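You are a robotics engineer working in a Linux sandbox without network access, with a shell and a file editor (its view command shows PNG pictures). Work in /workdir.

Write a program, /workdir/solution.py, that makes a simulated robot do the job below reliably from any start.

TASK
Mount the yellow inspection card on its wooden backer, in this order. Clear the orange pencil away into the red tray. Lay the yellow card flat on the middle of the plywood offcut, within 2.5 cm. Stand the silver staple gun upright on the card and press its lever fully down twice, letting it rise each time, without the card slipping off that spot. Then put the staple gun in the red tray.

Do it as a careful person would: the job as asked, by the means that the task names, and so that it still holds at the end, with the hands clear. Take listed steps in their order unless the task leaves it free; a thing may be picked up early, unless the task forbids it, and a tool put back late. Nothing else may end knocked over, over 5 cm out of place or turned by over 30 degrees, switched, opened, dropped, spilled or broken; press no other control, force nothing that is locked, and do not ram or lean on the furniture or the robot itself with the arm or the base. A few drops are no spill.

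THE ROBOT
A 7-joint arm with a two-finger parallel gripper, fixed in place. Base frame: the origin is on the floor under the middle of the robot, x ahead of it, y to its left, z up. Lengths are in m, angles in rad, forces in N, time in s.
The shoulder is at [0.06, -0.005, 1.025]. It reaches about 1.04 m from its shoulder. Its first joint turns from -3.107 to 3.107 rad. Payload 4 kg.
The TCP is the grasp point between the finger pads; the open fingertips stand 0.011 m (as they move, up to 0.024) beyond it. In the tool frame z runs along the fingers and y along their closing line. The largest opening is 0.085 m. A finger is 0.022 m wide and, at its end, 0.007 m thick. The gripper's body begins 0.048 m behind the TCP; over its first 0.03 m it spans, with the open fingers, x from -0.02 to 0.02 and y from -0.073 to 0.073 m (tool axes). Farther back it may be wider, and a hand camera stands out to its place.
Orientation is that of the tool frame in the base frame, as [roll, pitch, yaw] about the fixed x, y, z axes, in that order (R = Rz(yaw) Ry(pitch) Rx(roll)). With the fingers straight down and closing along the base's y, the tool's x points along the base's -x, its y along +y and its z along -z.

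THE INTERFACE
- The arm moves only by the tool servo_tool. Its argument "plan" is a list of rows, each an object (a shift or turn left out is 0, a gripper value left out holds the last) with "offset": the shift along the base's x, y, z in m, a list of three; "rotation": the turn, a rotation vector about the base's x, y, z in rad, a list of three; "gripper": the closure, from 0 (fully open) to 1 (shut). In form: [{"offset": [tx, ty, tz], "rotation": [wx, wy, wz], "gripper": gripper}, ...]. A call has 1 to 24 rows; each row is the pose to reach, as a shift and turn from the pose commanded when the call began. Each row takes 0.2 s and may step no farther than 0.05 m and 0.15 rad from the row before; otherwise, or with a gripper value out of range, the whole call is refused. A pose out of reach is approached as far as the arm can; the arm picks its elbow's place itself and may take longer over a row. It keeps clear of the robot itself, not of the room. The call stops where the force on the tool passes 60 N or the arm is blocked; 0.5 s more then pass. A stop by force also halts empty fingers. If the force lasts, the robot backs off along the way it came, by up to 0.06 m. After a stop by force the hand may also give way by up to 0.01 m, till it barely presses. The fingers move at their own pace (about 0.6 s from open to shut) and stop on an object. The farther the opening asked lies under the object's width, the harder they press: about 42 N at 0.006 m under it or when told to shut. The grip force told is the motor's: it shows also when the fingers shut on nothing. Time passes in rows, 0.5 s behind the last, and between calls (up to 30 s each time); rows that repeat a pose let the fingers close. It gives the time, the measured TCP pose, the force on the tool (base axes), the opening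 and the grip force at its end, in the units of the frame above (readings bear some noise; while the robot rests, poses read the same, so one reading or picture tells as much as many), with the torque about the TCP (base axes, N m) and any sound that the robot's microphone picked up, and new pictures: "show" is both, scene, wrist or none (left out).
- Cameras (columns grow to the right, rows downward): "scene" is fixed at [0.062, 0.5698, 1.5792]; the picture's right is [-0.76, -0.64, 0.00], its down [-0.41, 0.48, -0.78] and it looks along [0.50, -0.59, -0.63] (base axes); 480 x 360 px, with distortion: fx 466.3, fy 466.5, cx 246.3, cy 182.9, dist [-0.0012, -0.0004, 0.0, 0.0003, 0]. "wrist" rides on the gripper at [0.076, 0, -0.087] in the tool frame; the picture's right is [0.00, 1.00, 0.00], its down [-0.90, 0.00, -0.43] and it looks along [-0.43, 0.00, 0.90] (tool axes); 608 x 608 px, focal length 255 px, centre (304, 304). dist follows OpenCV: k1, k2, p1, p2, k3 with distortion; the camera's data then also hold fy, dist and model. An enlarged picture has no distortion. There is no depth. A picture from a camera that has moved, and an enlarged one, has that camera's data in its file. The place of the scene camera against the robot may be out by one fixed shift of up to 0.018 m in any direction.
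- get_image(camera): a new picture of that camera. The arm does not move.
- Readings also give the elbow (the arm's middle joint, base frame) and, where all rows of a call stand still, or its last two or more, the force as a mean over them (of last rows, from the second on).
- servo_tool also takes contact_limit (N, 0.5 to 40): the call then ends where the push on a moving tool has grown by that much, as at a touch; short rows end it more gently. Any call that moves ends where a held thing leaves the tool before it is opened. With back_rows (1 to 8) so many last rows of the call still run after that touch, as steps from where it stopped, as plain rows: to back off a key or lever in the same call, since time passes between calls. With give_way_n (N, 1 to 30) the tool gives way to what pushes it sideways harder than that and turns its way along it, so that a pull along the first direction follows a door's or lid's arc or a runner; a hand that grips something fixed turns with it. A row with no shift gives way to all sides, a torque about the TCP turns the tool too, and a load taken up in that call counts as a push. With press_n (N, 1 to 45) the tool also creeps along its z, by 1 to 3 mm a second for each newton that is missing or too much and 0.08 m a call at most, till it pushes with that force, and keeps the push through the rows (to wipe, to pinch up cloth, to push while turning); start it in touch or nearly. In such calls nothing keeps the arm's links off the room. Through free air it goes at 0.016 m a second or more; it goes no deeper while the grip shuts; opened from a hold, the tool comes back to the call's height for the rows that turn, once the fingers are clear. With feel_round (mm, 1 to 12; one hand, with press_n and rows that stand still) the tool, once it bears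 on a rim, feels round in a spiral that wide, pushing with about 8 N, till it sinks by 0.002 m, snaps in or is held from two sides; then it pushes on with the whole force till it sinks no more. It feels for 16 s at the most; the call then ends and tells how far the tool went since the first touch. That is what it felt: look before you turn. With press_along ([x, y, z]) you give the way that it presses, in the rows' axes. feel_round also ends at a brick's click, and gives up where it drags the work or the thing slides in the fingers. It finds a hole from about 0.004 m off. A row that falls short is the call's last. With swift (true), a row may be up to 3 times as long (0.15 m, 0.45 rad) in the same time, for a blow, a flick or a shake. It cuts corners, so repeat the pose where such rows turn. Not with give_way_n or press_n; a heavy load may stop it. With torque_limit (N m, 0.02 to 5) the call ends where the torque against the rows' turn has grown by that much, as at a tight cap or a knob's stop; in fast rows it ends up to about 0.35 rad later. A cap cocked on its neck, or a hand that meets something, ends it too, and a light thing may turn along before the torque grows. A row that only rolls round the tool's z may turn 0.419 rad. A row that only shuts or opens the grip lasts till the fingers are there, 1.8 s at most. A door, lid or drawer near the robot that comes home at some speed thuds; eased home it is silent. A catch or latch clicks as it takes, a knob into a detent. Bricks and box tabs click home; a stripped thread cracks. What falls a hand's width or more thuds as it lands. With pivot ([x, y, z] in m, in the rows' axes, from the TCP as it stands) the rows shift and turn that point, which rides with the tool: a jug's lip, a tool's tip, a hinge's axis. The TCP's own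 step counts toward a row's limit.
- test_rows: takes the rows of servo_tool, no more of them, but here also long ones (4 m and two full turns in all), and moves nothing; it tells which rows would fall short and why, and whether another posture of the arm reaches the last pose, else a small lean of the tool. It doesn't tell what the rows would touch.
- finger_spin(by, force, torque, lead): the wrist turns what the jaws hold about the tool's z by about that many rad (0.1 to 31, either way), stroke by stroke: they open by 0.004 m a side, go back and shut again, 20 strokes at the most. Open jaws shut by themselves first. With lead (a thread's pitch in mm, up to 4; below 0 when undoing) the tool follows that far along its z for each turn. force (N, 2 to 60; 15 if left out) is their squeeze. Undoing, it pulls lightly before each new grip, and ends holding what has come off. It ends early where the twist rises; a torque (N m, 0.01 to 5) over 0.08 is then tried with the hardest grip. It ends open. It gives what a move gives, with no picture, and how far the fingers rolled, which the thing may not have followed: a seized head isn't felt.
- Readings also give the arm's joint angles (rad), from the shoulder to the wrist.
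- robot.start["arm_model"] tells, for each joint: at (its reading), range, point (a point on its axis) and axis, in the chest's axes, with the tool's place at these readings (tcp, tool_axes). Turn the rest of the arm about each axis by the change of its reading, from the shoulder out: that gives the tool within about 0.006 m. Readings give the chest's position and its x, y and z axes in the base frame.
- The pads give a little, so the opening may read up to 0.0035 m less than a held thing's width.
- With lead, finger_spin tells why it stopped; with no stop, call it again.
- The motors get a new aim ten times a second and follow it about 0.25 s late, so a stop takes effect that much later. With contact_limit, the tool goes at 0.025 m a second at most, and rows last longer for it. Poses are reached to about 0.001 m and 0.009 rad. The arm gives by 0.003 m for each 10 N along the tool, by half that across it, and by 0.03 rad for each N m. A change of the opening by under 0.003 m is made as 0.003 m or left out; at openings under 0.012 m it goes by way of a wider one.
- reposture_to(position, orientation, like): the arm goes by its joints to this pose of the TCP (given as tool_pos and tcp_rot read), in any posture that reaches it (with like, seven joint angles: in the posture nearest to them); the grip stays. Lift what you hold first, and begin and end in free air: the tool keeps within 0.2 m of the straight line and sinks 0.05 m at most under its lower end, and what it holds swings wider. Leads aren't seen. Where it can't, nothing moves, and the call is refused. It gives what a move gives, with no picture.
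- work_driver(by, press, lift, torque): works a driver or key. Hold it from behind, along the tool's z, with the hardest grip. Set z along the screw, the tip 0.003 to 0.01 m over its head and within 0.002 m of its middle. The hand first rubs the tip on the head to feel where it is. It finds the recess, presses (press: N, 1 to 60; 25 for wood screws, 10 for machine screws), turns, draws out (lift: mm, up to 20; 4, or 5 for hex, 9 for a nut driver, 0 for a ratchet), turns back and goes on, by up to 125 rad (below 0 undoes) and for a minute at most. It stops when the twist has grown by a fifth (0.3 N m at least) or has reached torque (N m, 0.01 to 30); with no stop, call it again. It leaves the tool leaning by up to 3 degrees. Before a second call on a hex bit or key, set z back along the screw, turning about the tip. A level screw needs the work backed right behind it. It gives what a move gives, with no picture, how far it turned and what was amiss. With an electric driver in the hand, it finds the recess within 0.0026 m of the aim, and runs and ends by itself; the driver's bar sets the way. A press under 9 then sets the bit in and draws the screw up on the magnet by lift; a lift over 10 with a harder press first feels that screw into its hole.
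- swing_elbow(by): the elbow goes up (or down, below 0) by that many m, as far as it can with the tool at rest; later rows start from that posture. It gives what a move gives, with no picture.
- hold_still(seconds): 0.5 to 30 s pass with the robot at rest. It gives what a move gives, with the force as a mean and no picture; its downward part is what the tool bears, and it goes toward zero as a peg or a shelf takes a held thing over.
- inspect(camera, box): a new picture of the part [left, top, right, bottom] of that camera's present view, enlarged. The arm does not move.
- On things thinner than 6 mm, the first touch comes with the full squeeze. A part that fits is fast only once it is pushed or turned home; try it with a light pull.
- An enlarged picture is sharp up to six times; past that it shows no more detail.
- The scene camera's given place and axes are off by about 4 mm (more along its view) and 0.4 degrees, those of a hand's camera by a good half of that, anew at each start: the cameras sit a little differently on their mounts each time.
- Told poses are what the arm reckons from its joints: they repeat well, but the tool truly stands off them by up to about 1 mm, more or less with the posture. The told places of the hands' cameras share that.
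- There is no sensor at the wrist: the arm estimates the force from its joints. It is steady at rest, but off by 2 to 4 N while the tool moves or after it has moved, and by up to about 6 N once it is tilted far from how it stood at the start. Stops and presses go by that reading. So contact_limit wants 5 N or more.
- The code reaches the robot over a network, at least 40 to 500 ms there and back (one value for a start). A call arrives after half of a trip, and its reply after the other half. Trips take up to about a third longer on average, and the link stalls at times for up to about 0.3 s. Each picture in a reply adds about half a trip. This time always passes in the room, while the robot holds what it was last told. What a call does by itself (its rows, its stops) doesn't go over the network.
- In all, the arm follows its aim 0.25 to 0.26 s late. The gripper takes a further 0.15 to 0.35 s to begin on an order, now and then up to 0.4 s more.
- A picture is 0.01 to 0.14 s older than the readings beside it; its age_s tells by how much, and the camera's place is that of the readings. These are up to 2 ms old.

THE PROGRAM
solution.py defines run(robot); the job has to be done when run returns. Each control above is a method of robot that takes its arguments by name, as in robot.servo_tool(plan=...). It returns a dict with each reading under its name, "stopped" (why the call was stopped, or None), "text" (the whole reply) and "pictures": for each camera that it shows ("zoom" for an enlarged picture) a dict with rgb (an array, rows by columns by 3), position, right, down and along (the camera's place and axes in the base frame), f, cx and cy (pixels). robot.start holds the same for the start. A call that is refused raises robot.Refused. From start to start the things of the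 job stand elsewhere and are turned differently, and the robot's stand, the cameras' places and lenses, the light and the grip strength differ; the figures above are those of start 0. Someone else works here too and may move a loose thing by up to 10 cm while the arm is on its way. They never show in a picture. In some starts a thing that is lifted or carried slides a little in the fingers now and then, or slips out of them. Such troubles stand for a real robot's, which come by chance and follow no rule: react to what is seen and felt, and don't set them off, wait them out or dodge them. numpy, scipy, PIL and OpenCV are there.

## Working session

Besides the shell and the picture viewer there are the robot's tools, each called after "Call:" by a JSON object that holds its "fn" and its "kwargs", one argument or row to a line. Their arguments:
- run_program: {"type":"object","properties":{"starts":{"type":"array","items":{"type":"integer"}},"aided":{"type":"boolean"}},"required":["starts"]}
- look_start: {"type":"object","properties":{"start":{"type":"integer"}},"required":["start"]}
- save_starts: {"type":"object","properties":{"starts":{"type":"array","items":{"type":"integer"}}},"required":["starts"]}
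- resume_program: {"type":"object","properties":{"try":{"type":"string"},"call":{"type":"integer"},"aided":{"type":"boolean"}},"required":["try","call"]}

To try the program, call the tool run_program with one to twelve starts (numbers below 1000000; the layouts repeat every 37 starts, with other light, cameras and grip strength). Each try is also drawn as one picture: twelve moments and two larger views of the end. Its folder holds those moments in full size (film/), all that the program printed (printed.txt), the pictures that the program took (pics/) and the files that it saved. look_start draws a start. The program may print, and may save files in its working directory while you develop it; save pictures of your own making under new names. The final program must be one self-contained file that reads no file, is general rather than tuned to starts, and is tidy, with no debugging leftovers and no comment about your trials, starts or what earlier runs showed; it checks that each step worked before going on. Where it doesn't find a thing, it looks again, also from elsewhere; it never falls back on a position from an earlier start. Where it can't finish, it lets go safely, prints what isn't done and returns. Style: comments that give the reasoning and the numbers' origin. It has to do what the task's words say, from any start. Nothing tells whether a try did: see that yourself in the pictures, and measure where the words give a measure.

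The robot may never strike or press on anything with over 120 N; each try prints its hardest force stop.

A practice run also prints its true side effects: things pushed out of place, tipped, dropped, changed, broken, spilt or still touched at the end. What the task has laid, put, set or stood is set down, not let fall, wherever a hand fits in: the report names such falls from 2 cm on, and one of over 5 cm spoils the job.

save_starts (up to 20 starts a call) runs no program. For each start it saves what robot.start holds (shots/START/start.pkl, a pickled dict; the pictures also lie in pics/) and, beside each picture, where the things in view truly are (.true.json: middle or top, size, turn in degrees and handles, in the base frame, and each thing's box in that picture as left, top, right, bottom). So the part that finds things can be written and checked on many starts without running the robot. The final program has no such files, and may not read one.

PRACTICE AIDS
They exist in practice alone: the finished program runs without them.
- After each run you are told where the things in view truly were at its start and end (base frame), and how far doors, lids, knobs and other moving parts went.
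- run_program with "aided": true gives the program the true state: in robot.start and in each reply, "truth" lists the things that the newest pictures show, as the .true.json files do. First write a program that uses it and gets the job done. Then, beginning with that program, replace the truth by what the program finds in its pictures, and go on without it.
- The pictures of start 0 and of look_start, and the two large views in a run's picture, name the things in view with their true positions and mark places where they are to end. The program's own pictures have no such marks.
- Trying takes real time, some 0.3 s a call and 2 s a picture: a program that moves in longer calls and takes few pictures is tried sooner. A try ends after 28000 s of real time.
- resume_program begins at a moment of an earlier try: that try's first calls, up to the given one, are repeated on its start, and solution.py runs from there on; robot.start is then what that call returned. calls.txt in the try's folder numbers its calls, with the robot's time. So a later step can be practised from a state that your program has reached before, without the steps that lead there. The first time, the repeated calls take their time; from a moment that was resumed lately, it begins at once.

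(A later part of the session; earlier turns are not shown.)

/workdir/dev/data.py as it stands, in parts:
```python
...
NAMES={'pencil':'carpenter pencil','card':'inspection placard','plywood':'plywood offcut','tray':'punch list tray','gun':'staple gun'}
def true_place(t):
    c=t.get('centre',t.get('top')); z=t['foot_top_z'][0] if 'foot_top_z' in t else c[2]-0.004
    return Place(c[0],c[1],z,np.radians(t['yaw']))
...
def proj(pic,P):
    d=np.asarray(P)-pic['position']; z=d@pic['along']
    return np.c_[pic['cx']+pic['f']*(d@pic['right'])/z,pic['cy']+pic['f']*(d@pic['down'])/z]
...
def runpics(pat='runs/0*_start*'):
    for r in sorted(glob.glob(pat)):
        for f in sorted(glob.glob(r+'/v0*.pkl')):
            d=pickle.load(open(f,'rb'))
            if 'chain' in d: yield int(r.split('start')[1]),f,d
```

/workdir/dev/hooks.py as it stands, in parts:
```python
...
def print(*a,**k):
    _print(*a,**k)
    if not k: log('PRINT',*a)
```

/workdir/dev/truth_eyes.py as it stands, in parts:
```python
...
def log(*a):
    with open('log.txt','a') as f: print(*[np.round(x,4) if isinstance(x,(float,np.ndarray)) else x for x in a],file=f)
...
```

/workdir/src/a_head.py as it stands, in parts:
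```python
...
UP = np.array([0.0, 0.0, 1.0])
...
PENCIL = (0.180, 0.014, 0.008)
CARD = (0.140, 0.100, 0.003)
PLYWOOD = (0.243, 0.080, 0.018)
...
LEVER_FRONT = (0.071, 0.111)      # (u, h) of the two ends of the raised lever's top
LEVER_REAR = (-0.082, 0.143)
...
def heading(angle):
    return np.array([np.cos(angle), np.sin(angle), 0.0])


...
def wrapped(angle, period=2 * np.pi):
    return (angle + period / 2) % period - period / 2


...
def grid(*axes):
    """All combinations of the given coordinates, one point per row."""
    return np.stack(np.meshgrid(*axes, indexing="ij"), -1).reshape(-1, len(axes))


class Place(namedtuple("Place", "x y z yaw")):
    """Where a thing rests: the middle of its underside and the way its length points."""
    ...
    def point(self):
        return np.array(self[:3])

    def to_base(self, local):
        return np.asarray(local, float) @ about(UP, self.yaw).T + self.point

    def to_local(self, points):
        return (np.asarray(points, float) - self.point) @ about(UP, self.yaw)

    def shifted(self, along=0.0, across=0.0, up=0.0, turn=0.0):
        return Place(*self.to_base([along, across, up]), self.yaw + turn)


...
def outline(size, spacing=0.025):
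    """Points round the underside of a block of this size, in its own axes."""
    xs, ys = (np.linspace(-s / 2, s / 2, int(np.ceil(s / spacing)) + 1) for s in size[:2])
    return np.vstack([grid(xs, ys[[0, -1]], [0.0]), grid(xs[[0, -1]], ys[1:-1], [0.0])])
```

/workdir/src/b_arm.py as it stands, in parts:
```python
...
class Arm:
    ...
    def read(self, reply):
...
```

View /workdir/view/a.png

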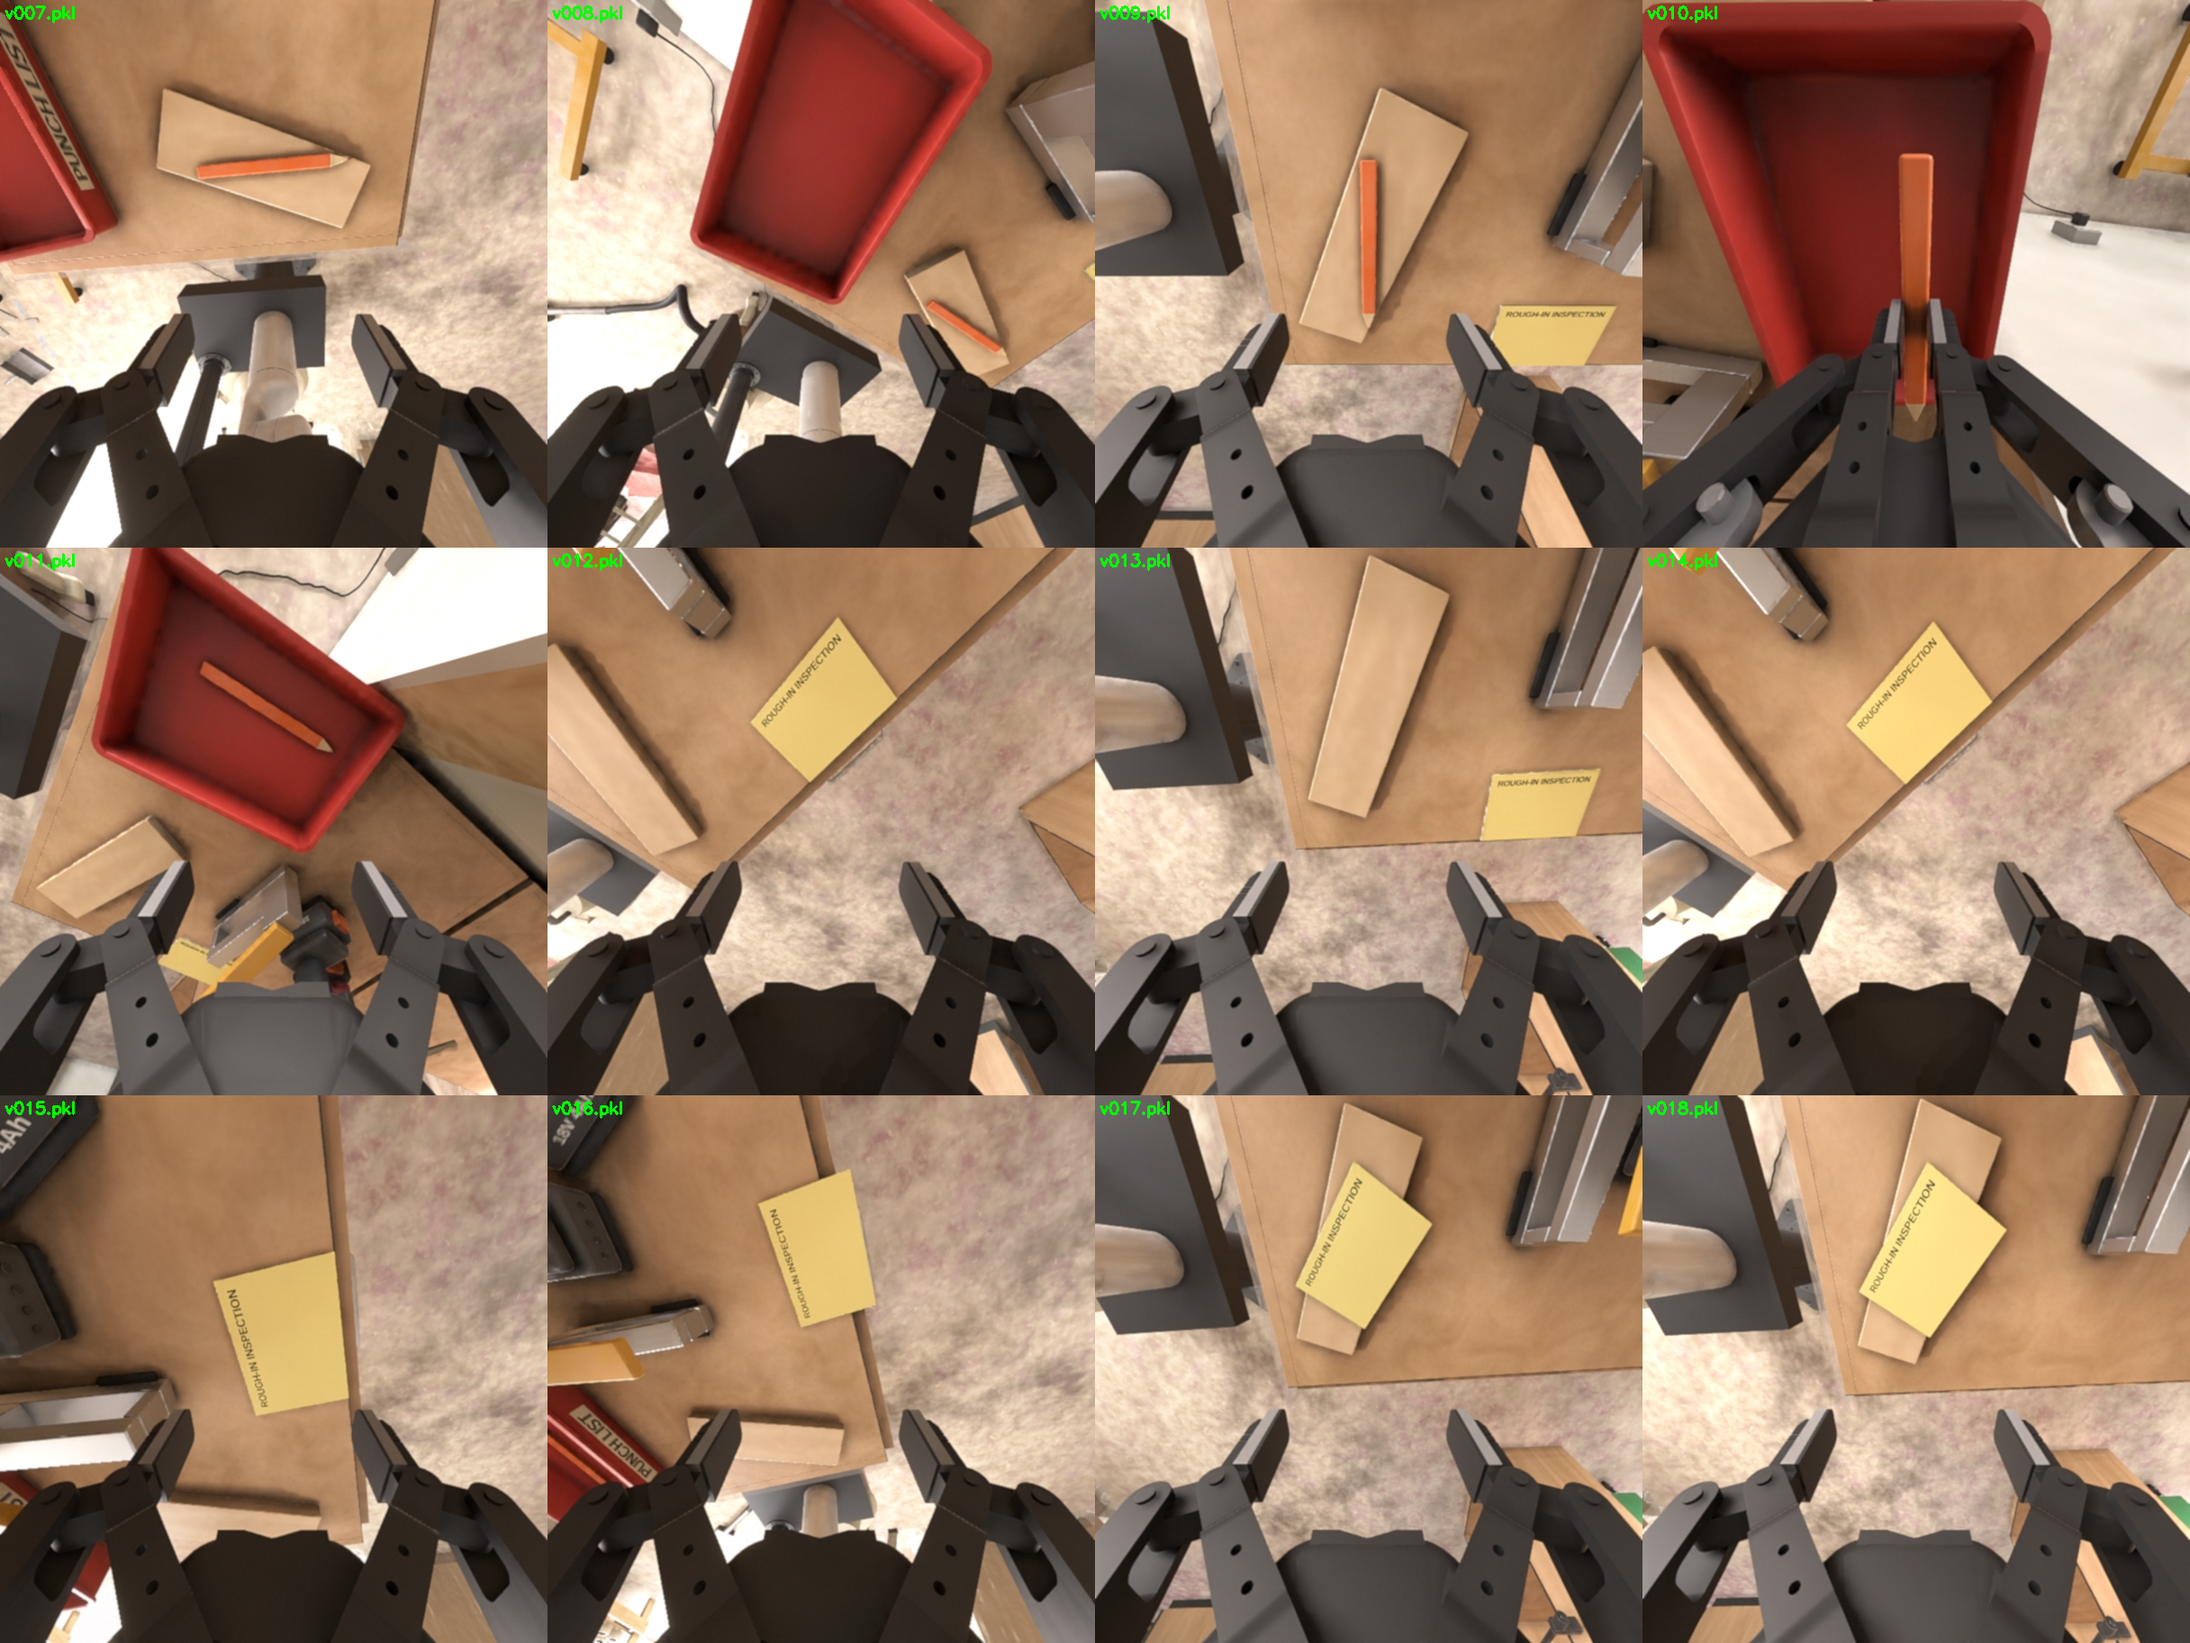

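View /workdir/view/b.png

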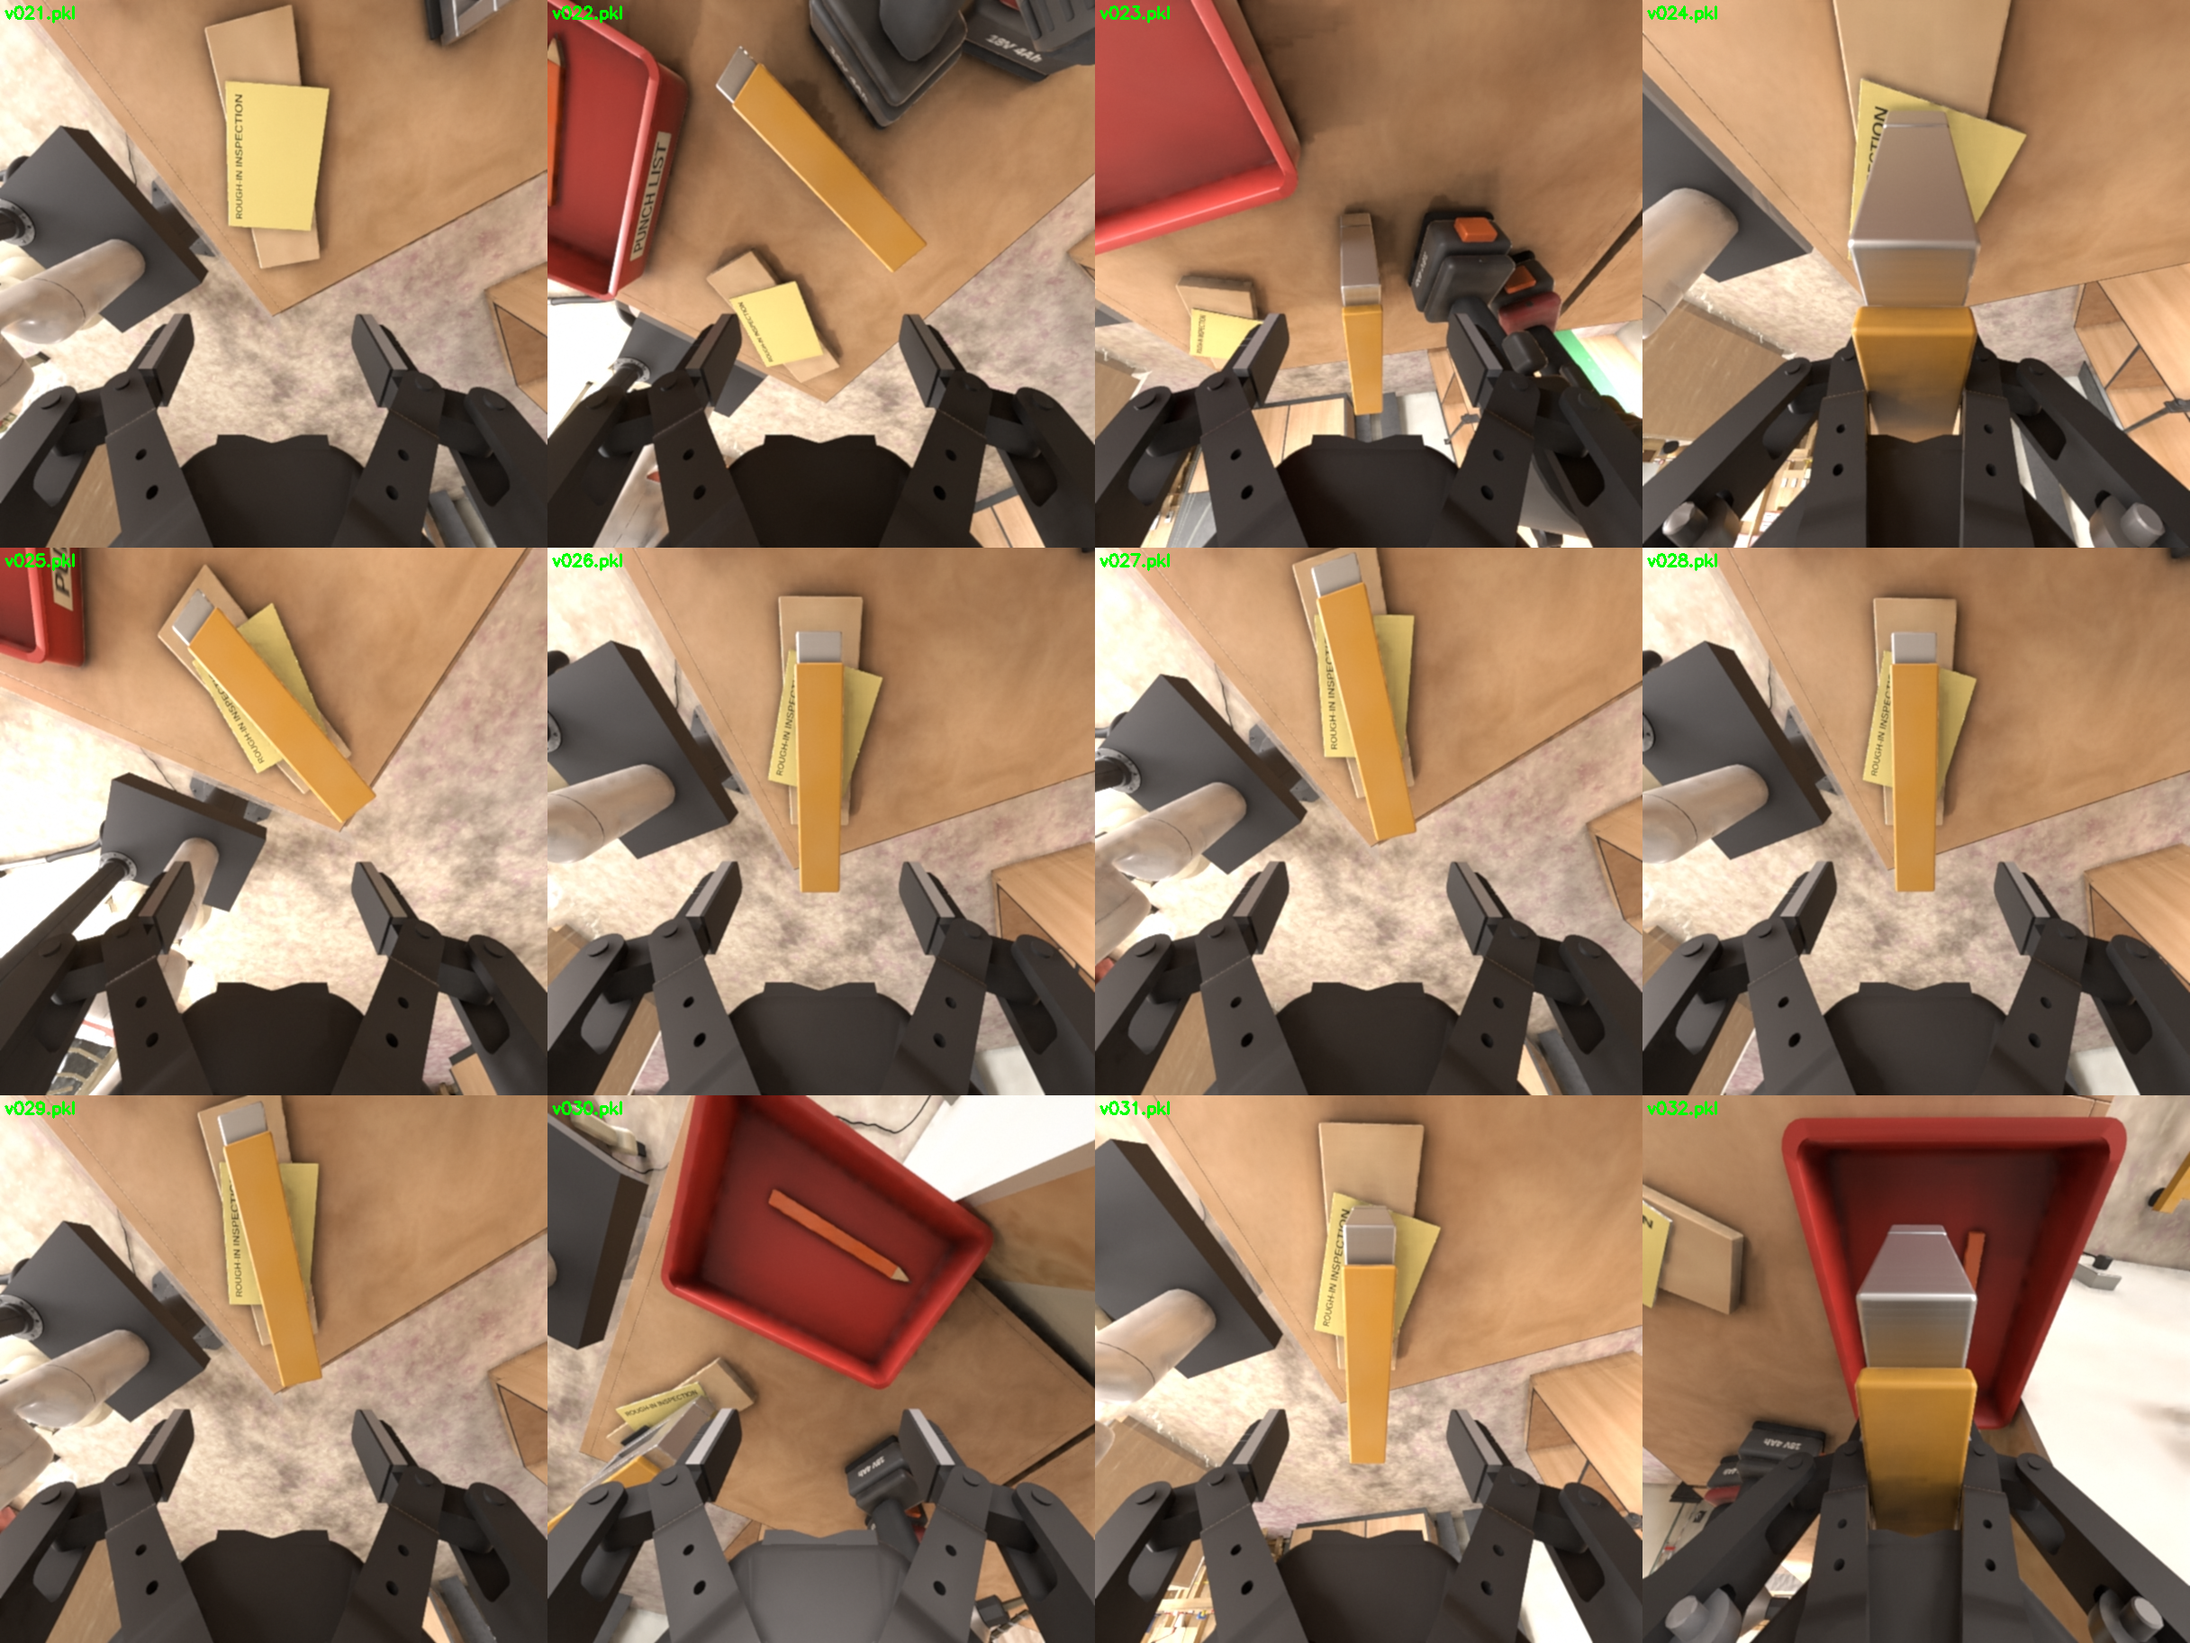

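```bash
cd /workdir && grep -h felt runs/009*/log.txt runs/010*/log.txt | sort | tr '\n' ';' ; cat > src/d_eyes.py <<'EOF'
# ------------------------------------------------------------------ seeing

CAMERA = np.array([0.076, 0.0, -0.087])    # the wrist camera's place in the tool's axes

# The left half of the open hand in the wrist picture, with 6 pixels to spare.
# However far the jaws shut, they stay under row 325.
OPEN_HAND = np.array([(0, 462), (38, 424), (78, 424), (122, 414), (144, 390), (184, 341),
                      (213, 339), (221, 378), (200, 440), (204, 492), (230, 481), (304, 481),
                      (304, 608), (0, 608)])
ABOVE_HAND = 325


def slab(length, width, heights, radius=0.0):
    """The corners of a level slab whose upright edges may be rounded."""
    return np.array([np.sign(heading(a)) * [length / 2 - radius, width / 2 - radius, 0]
                     + radius * heading(a) + h * UP
                     for a in np.radians(np.arange(15, 360, 30)) for h in heights])


LEVER_TOP = np.array([[u, side, h] for u, h in (LEVER_FRONT, LEVER_REAR) for side in (-0.015, 0.015)])

# What is looked for of each thing: the corners of a convex body of one colour.
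BODIES = {
    "tray": np.vstack([slab(0.260, 0.180, (0.052, 0.059), 0.014), slab(0.250, 0.170, (0.0,), 0.012)]),
    "plywood": slab(*PLYWOOD[:2], (PLYWOOD[2],)),
    "card": slab(*CARD[:2], (CARD[2],)),
    "pencil": slab(0.152, PENCIL[1], (0.002, PENCIL[2] - 0.001)),
    "gun": np.vstack([LEVER_TOP, LEVER_TOP - [0.002, 0, 0.012]])}


def ramp(values, zero, one):
    return np.clip((values - zero) / (one - zero), 0, 1)


def grown(mask, pixels):
    return cv2.dilate(mask.astype(np.uint8), np.ones((2 * pixels + 1,) * 2, np.uint8)) > 0


class View:
    """One wrist picture: where points appear in it, and how much each pixel is like each thing."""

    def __init__(self, picture, held=None):
        self.position = np.array(picture["position"])
        self.axes = np.array([picture[axis] for axis in ("right", "down", "along")])
        self.f, self.centre = picture["f"], np.array([picture["cx"], picture["cy"]]) - 0.5
        # The logit undoes the camera's tone curve, so that the differences between the
        # channels hardly change with the light. They are (red - green, green - blue):
        # wood (0.45, 0.5), card (0.35, 1.0), lever (0.65, 1.0), pencil (1.25, 0.7),
        # tray (1.3, 0.3); the floor, the walls and steel stay under 0.3 in both.
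        rgb = cv2.GaussianBlur(picture["rgb"].astype(np.float32), (0, 0), 0.7)
        self.tones = np.log((rgb + 4) / (320 - rgb))
        red, green, blue = np.moveaxis(self.tones, -1, 0)
        warm, yellow = red - green, green - blue
        lemon = yellow - 1.6 * warm
        self.like = like = {
            "card": ramp(lemon, 0.05, 0.3) * ramp(yellow, 0.5, 0.7),
            "gun": ramp(yellow, 0.65, 0.82) * ramp(lemon, 0.3, 0.15) * ramp(yellow - warm, -0.15, 0.05),
            "pencil": ramp(warm, 0.7, 0.95) * ramp(yellow, 0.4, 0.58) * ramp(yellow - warm, -0.05, -0.2),
            "tray": ramp(warm, 0.8, 1.1) * ramp(warm - yellow, 0.6, 0.85),
            "wood": ramp(yellow, 0.28, 0.38) * ramp(yellow, 0.8, 0.68) * ramp(abs(yellow - warm), 0.3, 0.2)}
        # The plywood has the bench's colour, but is about 0.3 lighter. NaN means hidden.
        like["plywood"] = np.where(grown(like["wood"] < 0.3, 1), np.nan, green / 0.3)
        like["card"][grown(cv2.blur(like["gun"], (5, 5)) > 0.7, 4)] = np.nan

        self.hidden = np.zeros(green.shape, np.uint8)
        if held is None:
            cv2.fillPoly(self.hidden, [OPEN_HAND, OPEN_HAND * [-1, 1] + [green.shape[1], 0]], 1)
        else:
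            self.hidden[ABOVE_HAND:] = 1
            self.hidden |= grown(self.silhouette(held), 6)
        for image in like.values():
            image[self.hidden > 0] = np.nan

    def depth(self, points):
        return np.maximum((points - self.position) @ self.axes[2], 0.01)

    def project(self, points):
        return self.centre + self.f * ((points - self.position) @ self.axes[:2].T) / self.depth(points)[..., None]

    def silhouette(self, points):
        """The pixels covered by the convex body with these corners."""
        hull = cv2.convexHull(np.round(self.project(points)).astype(np.int32))
        return cv2.fillConvexPoly(np.zeros(self.tones.shape[:2], np.uint8), hull, 1) > 0

    @staticmethod
    def sample(image, pixels):
        """The image at a table of pixel positions; NaN outside it."""
        return cv2.remap(image, pixels.astype(np.float32), None, cv2.INTER_LINEAR, borderValue=(np.nan,) * 3)

    def edges(self, name, place, reach):
        """Look for the thing's border within reach of where it would be.

        Returns 100 points of the border in the thing's axes, the border's normals in the
        picture, the pixels found (NaN for none) and which of the points are in sight.
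        """
        body = BODIES[name]
        corners = self.project(place.to_base(body))
        ring = cv2.convexHull(corners.astype(np.float32), returnPoints=False)[:, 0]
        ring = np.append(ring, ring[0])
        marks = np.cumsum(np.r_[0, np.linalg.norm(np.diff(body[ring], axis=0), axis=1)])
        at = (np.arange(100) + 0.5) / 100 * marks[-1]
        points = np.column_stack([np.interp(at, marks, column) for column in body[ring].T])
        sides = np.diff(corners[ring], axis=0)[np.searchsorted(marks, at) - 1]
        normals = sides[:, ::-1] * [1, -1] / (np.linalg.norm(sides, axis=1)[:, None] + 1e-9)
        pixels = self.project(place.to_base(points))
        span = int(np.clip(reach * self.f / self.depth(place.to_base(body)).mean(), 3, 40))
        steps = np.arange(-span - 1.5, span + 2, 0.5)
        profile = self.sample(self.like[name], pixels[:, None] + steps[:, None] * normals[:, None])
        drop, steps = profile[:, :-6] - profile[:, 6:], steps[3:-3]
        in_sight = np.isfinite(drop[:, abs(steps) <= 1]).all(1)
        drop = np.maximum(np.nan_to_num(drop), 0)
        best = np.argmax(drop * (1 - 0.4 * (steps / span) ** 2), axis=1)
        weight = drop ** 2 * (abs(steps - steps[best, None]) <= 2) + 1e-9
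        found = pixels + normals * ((weight @ steps) / weight.sum(1))[:, None]
        found[drop[np.arange(100), best] < 0.3] = np.nan
        return points, normals, found, in_sight


# share: the part of the border in sight that the picture confirms; count: how many
# points of it that is; doubt: by how much the place could be off, given those points.
Fit = namedtuple("Fit", "place share count doubt")


def fit_border(name, views, place, reaches, z_doubt):
    """Move a thing till its border lies on the pictures' edges, looking ever more narrowly."""
    start = np.array(place)
    slack = np.array([0.03, 0.03, z_doubt, 0.3])
    for reach in reaches:
        seen = [(view, *view.edges(name, place, reach)) for view in views]

        def misses(values):
            at = Place(*values)
            return np.concatenate([((view.project(at.to_base(points)) - found) * normals).sum(1)
                                   for view, points, normals, found, _ in seen])
        values = np.array(place)
        for scale in reach * np.array([600, 400, 300, 200]) + 0.5:
            miss = misses(values)
            slopes = np.nan_to_num([(misses(values + 1e-4 * unit) - miss) / 1e-4 for unit in np.eye(4)]).T
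            weights = np.nan_to_num(1 / (1 + (miss / scale) ** 2) ** 2)
            # Neighbouring points err alike, so ten of them count as one measurement.
            firmness = 0.1 * slopes.T @ (weights[:, None] * slopes) + np.diag(slack ** -2)
            pull = 0.1 * slopes.T @ (weights * np.nan_to_num(miss)) + (values - start) / slack ** 2
            values = values - np.linalg.solve(firmness, pull)
        place = Place(*values)
    in_sight = np.concatenate([item[-1] for item in seen])
    count = np.nan_to_num(1 / (1 + (misses(values)[in_sight] / 1.5) ** 2)).sum()
    doubt = np.sqrt(np.diag(np.linalg.inv(firmness)) @ [1, 1, 0, 0.05 ** 2])
    return Fit(place, count / (in_sight.sum() + 5), count, doubt)


def plane(middle, reach, cell):
    """A square table of level points round a point."""
    steps = np.arange(-reach, reach, cell)
    return middle + grid(steps, steps, [0.0]).reshape(len(steps), len(steps), 3)


def guesses(name, views, middle, reach, count):
    """The likeliest Places for a thing within reach of the point middle.

    The pictures are redrawn as seen from above. The edges round an outline add up to
    their divergence inside it, so every place and turn takes one box filter.
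    """
    cell, body = 0.004, BODIES[name]
    half = np.ptp(body, axis=0) / 2
    top = body[body[:, 2] >= np.median(body[:, 2]), 2].mean()
    points = plane(middle, reach + half[0], cell)
    slopes, seen = 0, 0.5
    for view in views:
        slope = 2 * np.array(np.gradient(view.sample(view.like[name], view.project(points + top * UP))))
        seen += np.isfinite(slope).all(0)
        slopes += np.nan_to_num(slope / np.maximum(np.hypot(*slope), 1))
    slopes = slopes / seen
    source = -cv2.GaussianBlur(np.gradient(slopes[0], axis=0) + np.gradient(slopes[1], axis=1), (0, 0), 1.2)
    size = int(np.hypot(*half[:2]) / cell) + 2
    window = plane(np.zeros(3), (size + 0.5) * cell, cell) + [cell / 2, cell / 2, 0]
    yaws = np.radians(np.arange(0, 180, 4))
    scores = []
    for yaw in yaws:
        outside = (np.abs(Place(0, 0, 0, yaw).to_local(window)) - half)[..., :2].max(-1)
        scores.append(cv2.filter2D(source, -1, ramp(outside, cell / 2, -cell / 2)))
    turns, best = yaws[np.argmax(scores, 0)], np.max(scores, 0)
    for _ in range(count):
        peak = np.unravel_index(best.argmax(), best.shape)
        yield Place(*points[peak], turns[peak])
        best[np.linalg.norm(points - points[peak], axis=-1) < 0.025] = -np.inf
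EOF
cat >> dev/data.py <<'EOF'

def load_eyes():
    exec(''.join(open(f).read() for f in ['src/b_arm.py','src/c_room.py','src/d_eyes.py']),globals())
def seen_place(k,p):
    return p.shifted(-0.014) if k=='pencil' else p
def held_points(d):
    if not d.get('held') and d['opening']>0.08: return None
    k=d.get('held') or ('pencil' if d['opening']<0.02 else 'gun')
    if k not in d['truth']: return None
    p,R=d['pose']; t=d['truth'][k]; pl=true_place(t)
    if k=='gun': return pl.to_base(grid([-0.09,0.09],[-0.015,0.015],[0,0.11]))
    return pl.to_base(outline(PENCIL))
def err(k,a,b):
    l=b.to_local(a.point); per=2*np.pi if k=='gun' else np.pi
    return np.r_[l*1000,np.degrees(wrapped(a.yaw-b.yaw,per))]
EOF
cat > dev/t_fit.py <<'EOF'
exec(open('dev/data.py').read()); load_eyes()
import collections
res=collections.defaultdict(list)
t0=time.time()
for s,f,d in runpics():
    if not d['tag']: continue
    v=View(d['pic'],held_points(d))
    for k in d['tag']:
        if k not in d['now']: continue
        T=seen_place(k,true_place(d['truth'][k]))
        a=fit_border(k,[v],T.shifted(0.004,-0.003,0,0.04),(0.015,0.008,0.004),0.01)
        b=fit_border(k,[v],T.shifted(0.004,-0.003,0,0.04),(0.015,0.008,0.004),1e-5)
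        res[k].append((f,np.r_[err(k,b.place,T),err(k,a.place,T)[2],b.share,b.count,b.doubt*1000]))
np.set_printoptions(precision=2,suppress=True,linewidth=150)
for k,r in res.items():
    A=np.array([x[1] for x in r]); print(k,len(r),'\n med',np.median(A,0),'\n std',A.std(0),'\n min',A.min(0),'\n max',A.max(0))
    for f,x in r:
        if np.hypot(*x[:2])>5 or abs(x[3])>2.5 or x[5]<0.55 or abs(x[4])>7: print('   ',f[5:],x)
print(time.time()-t0)
EOF
python3 dev/t_fit.py
```

```text
felt card -0.0003;felt card -0.0004;felt card -0.0004;felt card -0.0007;felt card -0.0019;felt card -0.0021;felt pencil -0.0003;felt pencil -0.0004;felt pencil -0.0004;pencil 31 
 med [ 2.18 -0.93  0.    0.06  2.88  0.7  73.78  1.48] 
 std [ 2.05  2.25  0.    0.65  3.39  0.15 15.61  0.28] 
 min [-1.78 -3.51 -0.   -1.56 -7.23  0.5  52.32  1.13] 
 max [ 5.36  5.47  0.    2.18  7.85  0.92 97.11  2.27]
    006_start13/v008.pkl [ 4.89 -1.27  0.    1.07  5.16  0.5  52.32  1.71]
    007_start13/v008.pkl [ 4.86 -1.31 -0.    1.53  2.48  0.56 58.91  1.69]
    009_start1/v004.pkl [ 5.36 -0.58  0.    0.11  2.03  0.9  94.91  1.24]
    009_start36/v008.pkl [ 3.86  5.29  0.    0.12  7.28  0.54 56.64  1.87]
    009_start36/v030.pkl [ 5.04  5.47  0.    0.17  7.39  0.57 59.6   1.96]
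    010_start28/v009.pkl [ 3.28 -1.37 -0.    0.01 -7.23  0.7  73.78  1.34]
    010_start28/v011.pkl [ 3.39 -1.6  -0.    0.32  7.85  0.54 56.94  1.62]
tray 30 
 med [ 1.99 -3.52  0.    0.02  7.95  0.51 31.38  0.98] 
 std [ 4.26  2.8   0.    1.37  1.81  0.13 10.6   2.09] 
 min [-7.82 -6.67 -0.   -0.82  4.52  0.2  10.24  0.59] 
 max [10.33  4.85  0.    4.35 12.15  0.71 47.77 12.44]
    006_start13/v005.pkl [ 5.1  -5.43  0.   -0.18  8.05  0.46 42.77  0.94]
    007_start13/v005.pkl [ 5.04 -5.6   0.   -0.26  7.88  0.46 42.78  0.95]
    007_start13/v031.pkl [-4.74 -0.7   0.    2.16 10.63  0.33 26.57  1.78]
    007_start13/v033.pkl [-1.01 -3.54  0.    3.91  8.83  0.2  10.24  2.62]
    009_start1/v005.pkl [ 4.65  0.63  0.   -0.43  5.53  0.43 45.38  0.84]
    009_start1/v027.pkl [ 3.57  1.15  0.    3.25  5.63  0.28 25.58  1.56]
    009_start1/v029.pkl [ 3.02  4.85  0.    0.3   6.41  0.67 36.61  0.59]
    009_start36/v005.pkl [ 1.88  1.3   0.   -0.14 12.15  0.53 47.3   0.93]
    009_start36/v007.pkl [-7.82 -6.67  0.   -0.48  8.44  0.56 28.01  1.25]
    009_start36/v030.pkl [ 1.1  -3.77  0.    2.89 12.05  0.26 22.23  1.74]
    009_start9/v005.pkl [ 0.91 -5.85  0.   -0.01  8.78  0.4  36.    1.01]
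    009_start9/v030.pkl [-7.26 -3.6   0.   -0.12 10.82  0.58 47.22  1.12]
    009_start9/v032.pkl [ 1.17 -3.57 -0.    0.03  8.47  0.6  36.74  0.84]
    010_start21/v008.pkl [ 6.83 -3.71  0.   -0.02  6.77  0.51 45.27  0.84]
    010_start21/v010.pkl [ 6.56  3.94  0.    0.28  7.86  0.62 30.97  0.77]
    010_start21/v027.pkl [ 6.46 -3.15  0.   -0.01  7.51  0.52 44.54  0.94]
    010_start21/v029.pkl [10.33 -3.85  0.    4.35 10.08  0.23 11.61  2.56]
    010_start28/v008.pkl [ 2.4  -4.63  0.    0.15  8.03  0.46 41.06  1.04]
    010_start28/v010.pkl [-1.75 -3.49  0.    0.2   6.72  0.3  16.18  2.16]
    010_start28/v032.pkl [ 3.59 -1.89  0.    0.28  8.6   0.51 46.55  1.15]
    010_start28/v034.pkl [ 2.6  -2.92  0.    0.28  7.78  0.42 27.    1.16]
    010_start5/v008.pkl [-4.58 -5.96  0.   -0.14  8.89  0.54 47.77  1.12]
    010_start5/v010.pkl [-2.77 -5.97  0.    0.05  6.51  0.49 24.12  0.64]
    010_start5/v030.pkl [ 5.62 -2.6   0.    2.6   9.33  0.24 23.44  1.79]
    010_start5/v032.pkl [-2.71 -6.01  0.    0.09  8.27  0.55 38.25  0.67]
card 71 
 med [-0.68 -0.67 -0.    0.08 -0.23  0.83 86.25  0.85] 
 std [ 2.36  1.58  0.    0.52  2.57  0.17 25.82  7.35] 
 min [-5.09 -3.1  -0.   -0.82 -7.82  0.    0.    0.6 ] 
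 max [ 4.    2.56  0.    2.29  4.43  0.94 98.89 45.  ]
    006_start13/v015.pkl [-4.4  -2.94 -0.   -0.18 -4.58  0.78 81.96  3.87]
    009_start9/v009.pkl [-5.09  2.48 -0.    0.11 -7.82  0.58 57.01  1.36]
    009_start9/v011.pkl [-4.82  1.13 -0.    0.46 -7.11  0.56 58.8   1.39]
    009_start9/v013.pkl [-4.95  2.2  -0.    0.04 -7.74  0.57 58.88  1.42]
    009_start9/v024.pkl [ 4.   -3.    0.    2.29  0.    0.    0.   45.  ]
    010_start21/v021.pkl [ 4.   -3.    0.    2.29  0.    0.    0.   45.  ]
plywood 20 
 med [ 1.29  0.52 -0.   -0.23 -1.72  0.83 57.82  0.82] 
 std [ 2.48  1.42  0.    0.16  0.66  0.04 18.35  0.09] 
 min [-3.31 -2.33 -0.   -0.68 -3.44  0.73 42.82  0.72] 
 max [ 5.    2.98 -0.   -0.15 -1.24  0.9  94.2   1.01]
    009_start9/v018.pkl [ 5.   -0.59 -0.   -0.32 -2.89  0.81 66.33  0.77]
gun 63 
 med [-2.8   0.51  0.   -0.1   6.04  0.62 62.09  0.75] 
 std [2.06 1.44 0.   0.37 1.84 0.09 9.99 0.19] 
 min [-7.79 -3.57 -0.   -0.94 -0.35  0.39 35.6   0.53] 
 max [ 1.8   2.75  0.    0.58 10.22  0.79 83.3   1.5 ]
    007_start13/v026.pkl [-1.62  1.71  0.   -0.37  7.47  0.62 58.74  1.07]
    009_start1/v022.pkl [-5.64  0.46  0.   -0.07  5.13  0.53 55.59  0.74]
    009_start1/v023.pkl [-4.62  1.09  0.    0.26  5.12  0.53 55.85  0.88]
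    009_start1/v024.pkl [-5.64  0.93  0.   -0.05  4.94  0.54 56.19  0.75]
    009_start1/v026.pkl [-4.73 -0.19  0.   -0.15  5.41  0.51 53.18  0.77]
    009_start36/v025.pkl [-3.67 -1.49  0.   -0.32  9.86  0.55 50.14  1.1 ]
    009_start9/v025.pkl [ 1.8  -0.46  0.   -0.45  9.5   0.57 52.59  1.12]
    009_start9/v026.pkl [-4.98  1.1   0.   -0.44  5.36  0.64 66.91  0.72]
    009_start9/v029.pkl [-4.95  1.45  0.   -0.79  5.39  0.58 60.91  0.67]
    010_start21/v019.pkl [-2.01  1.64  0.    0.13  8.42  0.6  54.17  1.11]
    010_start21/v022.pkl [-1.8   2.19  0.    0.57 10.22  0.55 52.34  1.09]
    010_start21/v023.pkl [-0.39 -0.19  0.   -0.21  8.37  0.52 54.1   0.92]
    010_start21/v024.pkl [-1.52 -0.83  0.   -0.24  7.38  0.51 53.37  0.78]
    010_start21/v025.pkl [-0.78 -0.58  0.    0.29  8.49  0.5  52.97  0.89]
    010_start21/v026.pkl [-1.23 -1.18  0.   -0.04  7.63  0.5  53.    0.75]
    010_start21/v028.pkl [-2.32  0.92  0.   -0.14  6.69  0.53 55.23  1.09]
    010_start21/v030.pkl [-3.98 -1.16  0.    0.23  9.66  0.39 35.6   1.  ]
    010_start5/v022.pkl [-3.07  1.12  0.    0.02  6.97  0.53 55.14  0.76]
    010_start5/v023.pkl [-7.79  1.76  0.   -0.33  1.53  0.79 83.3   1.5 ]
    010_start5/v025.pkl [-3.16  1.5   0.   -0.02  6.2   0.54 56.26  0.73]
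    010_start5/v026.pkl [-3.4   1.5   0.    0.19  4.89  0.52 54.31  0.76]
    010_start5/v027.pkl [-3.24  0.51  0.    0.2   6.3   0.51 53.22  0.72]
    010_start5/v028.pkl [-3.29  1.09  0.    0.42  4.95  0.51 53.93  0.8 ]
    010_start5/v029.pkl [-3.53  0.02  0.   -0.69  6.04  0.44 45.99  0.76]
    010_start5/v033.pkl [-2.34  2.08  0.    0.56  7.68  0.46 48.29  0.82]
6.149276256561279grep: runs/009*/log.txt: No such file or directory
```

```bash
cd /workdir && cat > dev/t_cal.py <<'EOF'
exec(open('dev/data.py').read()); load_eyes()
np.set_printoptions(precision=2,suppress=True,linewidth=170)
data=[]
for s,f,d in runpics():
    if f.startswith(('runs/006',)): continue
    if d['opening']<0.08: continue
    v=View(d['pic']); ks=[k for k in d['now'] if (k in d['tag'] or 'survey' in d['chain'] or k=='tray') and not d['truth'][k].get('tilt')]
    v.like={k:v.like[k].astype(np.float16) for k in ks}; v.tones=None
    data.append((s,v,{k:true_place(d['truth'][k]) for k in ks}))
starts=sorted({x[0] for x in data})
P0=dict(tl=.26,tw=.18,th=.059,th2=.052,tr=.014,bl=.25,bw=.17,fu=.071,fh=.111,ru=-.082,rh=.143,lw=.015,lt=.012,pu0=-.09,pu1=.062,pw=.014,cl=.14,cw=.1,wl=.243,ww=.08)
keys=list(P0)
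def bodies(p):
    p=dict(zip(keys,p))
    top=np.array([[u,s*p['lw'],h] for u,h in((p['fu'],p['fh']),(p['ru'],p['rh'])) for s in(-1,1)])
    return {'tray':np.vstack([slab(p['tl'],p['tw'],(p['th2'],p['th']),p['tr']),slab(p['bl'],p['bw'],(0.,),.012)]),
     'plywood':slab(p['wl'],p['ww'],(.018,)),'card':slab(p['cl'],p['cw'],(.003,)),
     'pencil':slab(p['pu1']-p['pu0'],p['pw'],(.002,.007))+[(p['pu1']+p['pu0'])/2,0,0],
     'gun':np.vstack([top,top-p['lt']*np.array([0.2,0,0.98])])}
def setcam(v,c):
    if not hasattr(v,'p0'): v.p0,v.a0=v.position,v.axes
    v.position=v.p0+c[:3]@v.a0; v.axes=Rotation.from_rotvec(c[3:]).as_matrix()@v.a0
x=np.r_[list(P0.values()),np.zeros(6*len(starts))]; n=len(keys); x0=x.copy()
for it,reach in enumerate((0.015,0.012,0.008,0.006,0.005,0.004)):
    B=bodies(x[:n]); BODIES.update(B); obs=[]
    for s,v,T in data:
        j=n+6*starts.index(s); setcam(v,x[j:j+6])
        for k,pl in T.items():
            l=v.like; v.like={k:l[k].astype(np.float32)}
            pts,nr,fd,vis=v.edges(k,pl,reach); v.like=l
            ok=np.isfinite(fd[:,0])&vis
            if ok.sum()<15: continue
            body=B[k]; corners=v.project(pl.to_base(body)); ring=cv2.convexHull(corners.astype(np.float32),returnPoints=False)[:,0]; ring=np.append(ring,ring[0])
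            marks=np.cumsum(np.r_[0,np.linalg.norm(np.diff(body[ring],axis=0),axis=1)]); at=(np.arange(100)+.5)/100*marks[-1]
            W=np.column_stack([np.interp(at,marks,(ring==i)*1.) for i in range(len(body))])
            obs.append((j,v,k,pl,W[ok],nr[ok],fd[ok]))
    def res(x):
        B=bodies(x[:n]); out=[]
        for j,v,k,pl,W,nr,fd in obs:
            setcam(v,x[j:j+6]); out.append(((v.project(pl.to_base(W@B[k]))-fd)*nr).sum(1))
        return np.concatenate(out)
    r=res(x); J=np.array([(res(x+1e-5*e)-r)/1e-5 for e in np.eye(len(x))]).T
    for _ in range(4):
        w=0.02/(1+(r/(reach*300+0.3))**2)**2; pr=np.r_[np.full(n,1/0.01**2),np.tile([1/.003**2]*3+[1/.005**2]*3,len(starts))]
        dx=-np.linalg.solve(J.T@(w[:,None]*J)+np.diag(pr),J.T@(w*r)+pr*(x-x0)); x=x+dx; r=r+J@dx
    print(it,len(r),np.median(abs(r)))
print({k:round(v*1000,1) for k,v in zip(keys,x)})
for i,s in enumerate(starts): c=x[n+6*i:n+6*i+6]; print(s,c[:3]*1000,np.degrees(c[3:]))
r=res(x); i=0; by={}
for j,v,k,pl,W,nr,fd in obs: by.setdefault((k,starts[(j-n)//6]),[]).append(r[i:i+len(W)]); i+=len(W)
for k in NAMES: print(k,[(s,round(float(np.median(np.concatenate(by[k,s]))),2),round(float(np.median(abs(np.concatenate(by[k,s])))),2)) for s in starts])
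EOF
time python3 dev/t_cal.py
```

```text
0 31286 0.6658039717768873
1 31307 0.6571927393353325
2 31268 0.6442263111952905
3 31145 0.6335669896135142
4 31022 0.6237295080297751
5 31010 0.6186861755831741
{'tl': np.float64(268.0), 'tw': np.float64(188.7), 'th': np.float64(62.1), 'th2': np.float64(59.2), 'tr': np.float64(17.8), 'bl': np.float64(250.8), 'bw': np.float64(162.7), 'fu': np.float64(69.6), 'fh': np.float64(110.3), 'ru': np.float64(-89.4), 'rh': np.float64(143.1), 'lw': np.float64(15.7), 'lt': np.float64(7.9), 'pu0': np.float64(-89.2), 'pu1': np.float64(64.2), 'pw': np.float64(14.7), 'cl': np.float64(139.7), 'cw': np.float64(100.0), 'wl': np.float64(241.4), 'ww': np.float64(80.1)}
1 [ 0.76 -1.32 -2.1 ] [-0.21  0.   -0.11]
5 [ 0.91 -2.44 -1.63] [0.23 0.07 0.39]
9 [ 0.9  -2.52 -2.24] [-0.02 -0.04  0.13]
13 [-1.36  0.17 -0.41] [-0.18 -0.07  0.1 ]
21 [-0.56  0.32  0.94] [0.06 0.27 0.02]
28 [-1.78  2.15  0.28] [-0.25 -0.05 -0.12]
36 [1.35 2.38 1.55] [-0.08 -0.22 -0.17]
pencil [(1, 0.13, 0.43), (5, -0.26, 0.4), (9, -0.35, 0.65), (13, 0.18, 0.63), (21, 0.11, 0.56), (28, 0.84, 1.1), (36, -0.12, 0.81)]
card [(1, -0.27, 0.62), (5, 0.56, 0.88), (9, 0.93, 0.95), (13, -0.08, 0.35), (21, 0.19, 0.6), (28, -0.27, 0.51), (36, -0.03, 0.46)]
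plywood [(1, 0.08, 0.6), (5, -0.19, 0.41), (9, -0.0, 0.3), (13, 0.06, 0.35), (21, -0.04, 0.32), (28, -0.01, 0.53), (36, -0.02, 0.34)]
tray [(1, 0.05, 0.75), (5, -0.49, 0.91), (9, -0.42, 0.53), (13, -0.04, 0.51), (21, 0.19, 0.66), (28, 0.68, 0.89), (36, 0.27, 0.7)]
gun [(1, -0.01, 0.58), (5, -0.45, 0.72), (9, 0.22, 0.86), (13, 0.07, 0.75), (21, -0.01, 0.83), (28, 0.26, 0.69), (36, -0.06, 0.76)]
real	0m14.825s
user	0m14.425s
sys	0m1.364s
```

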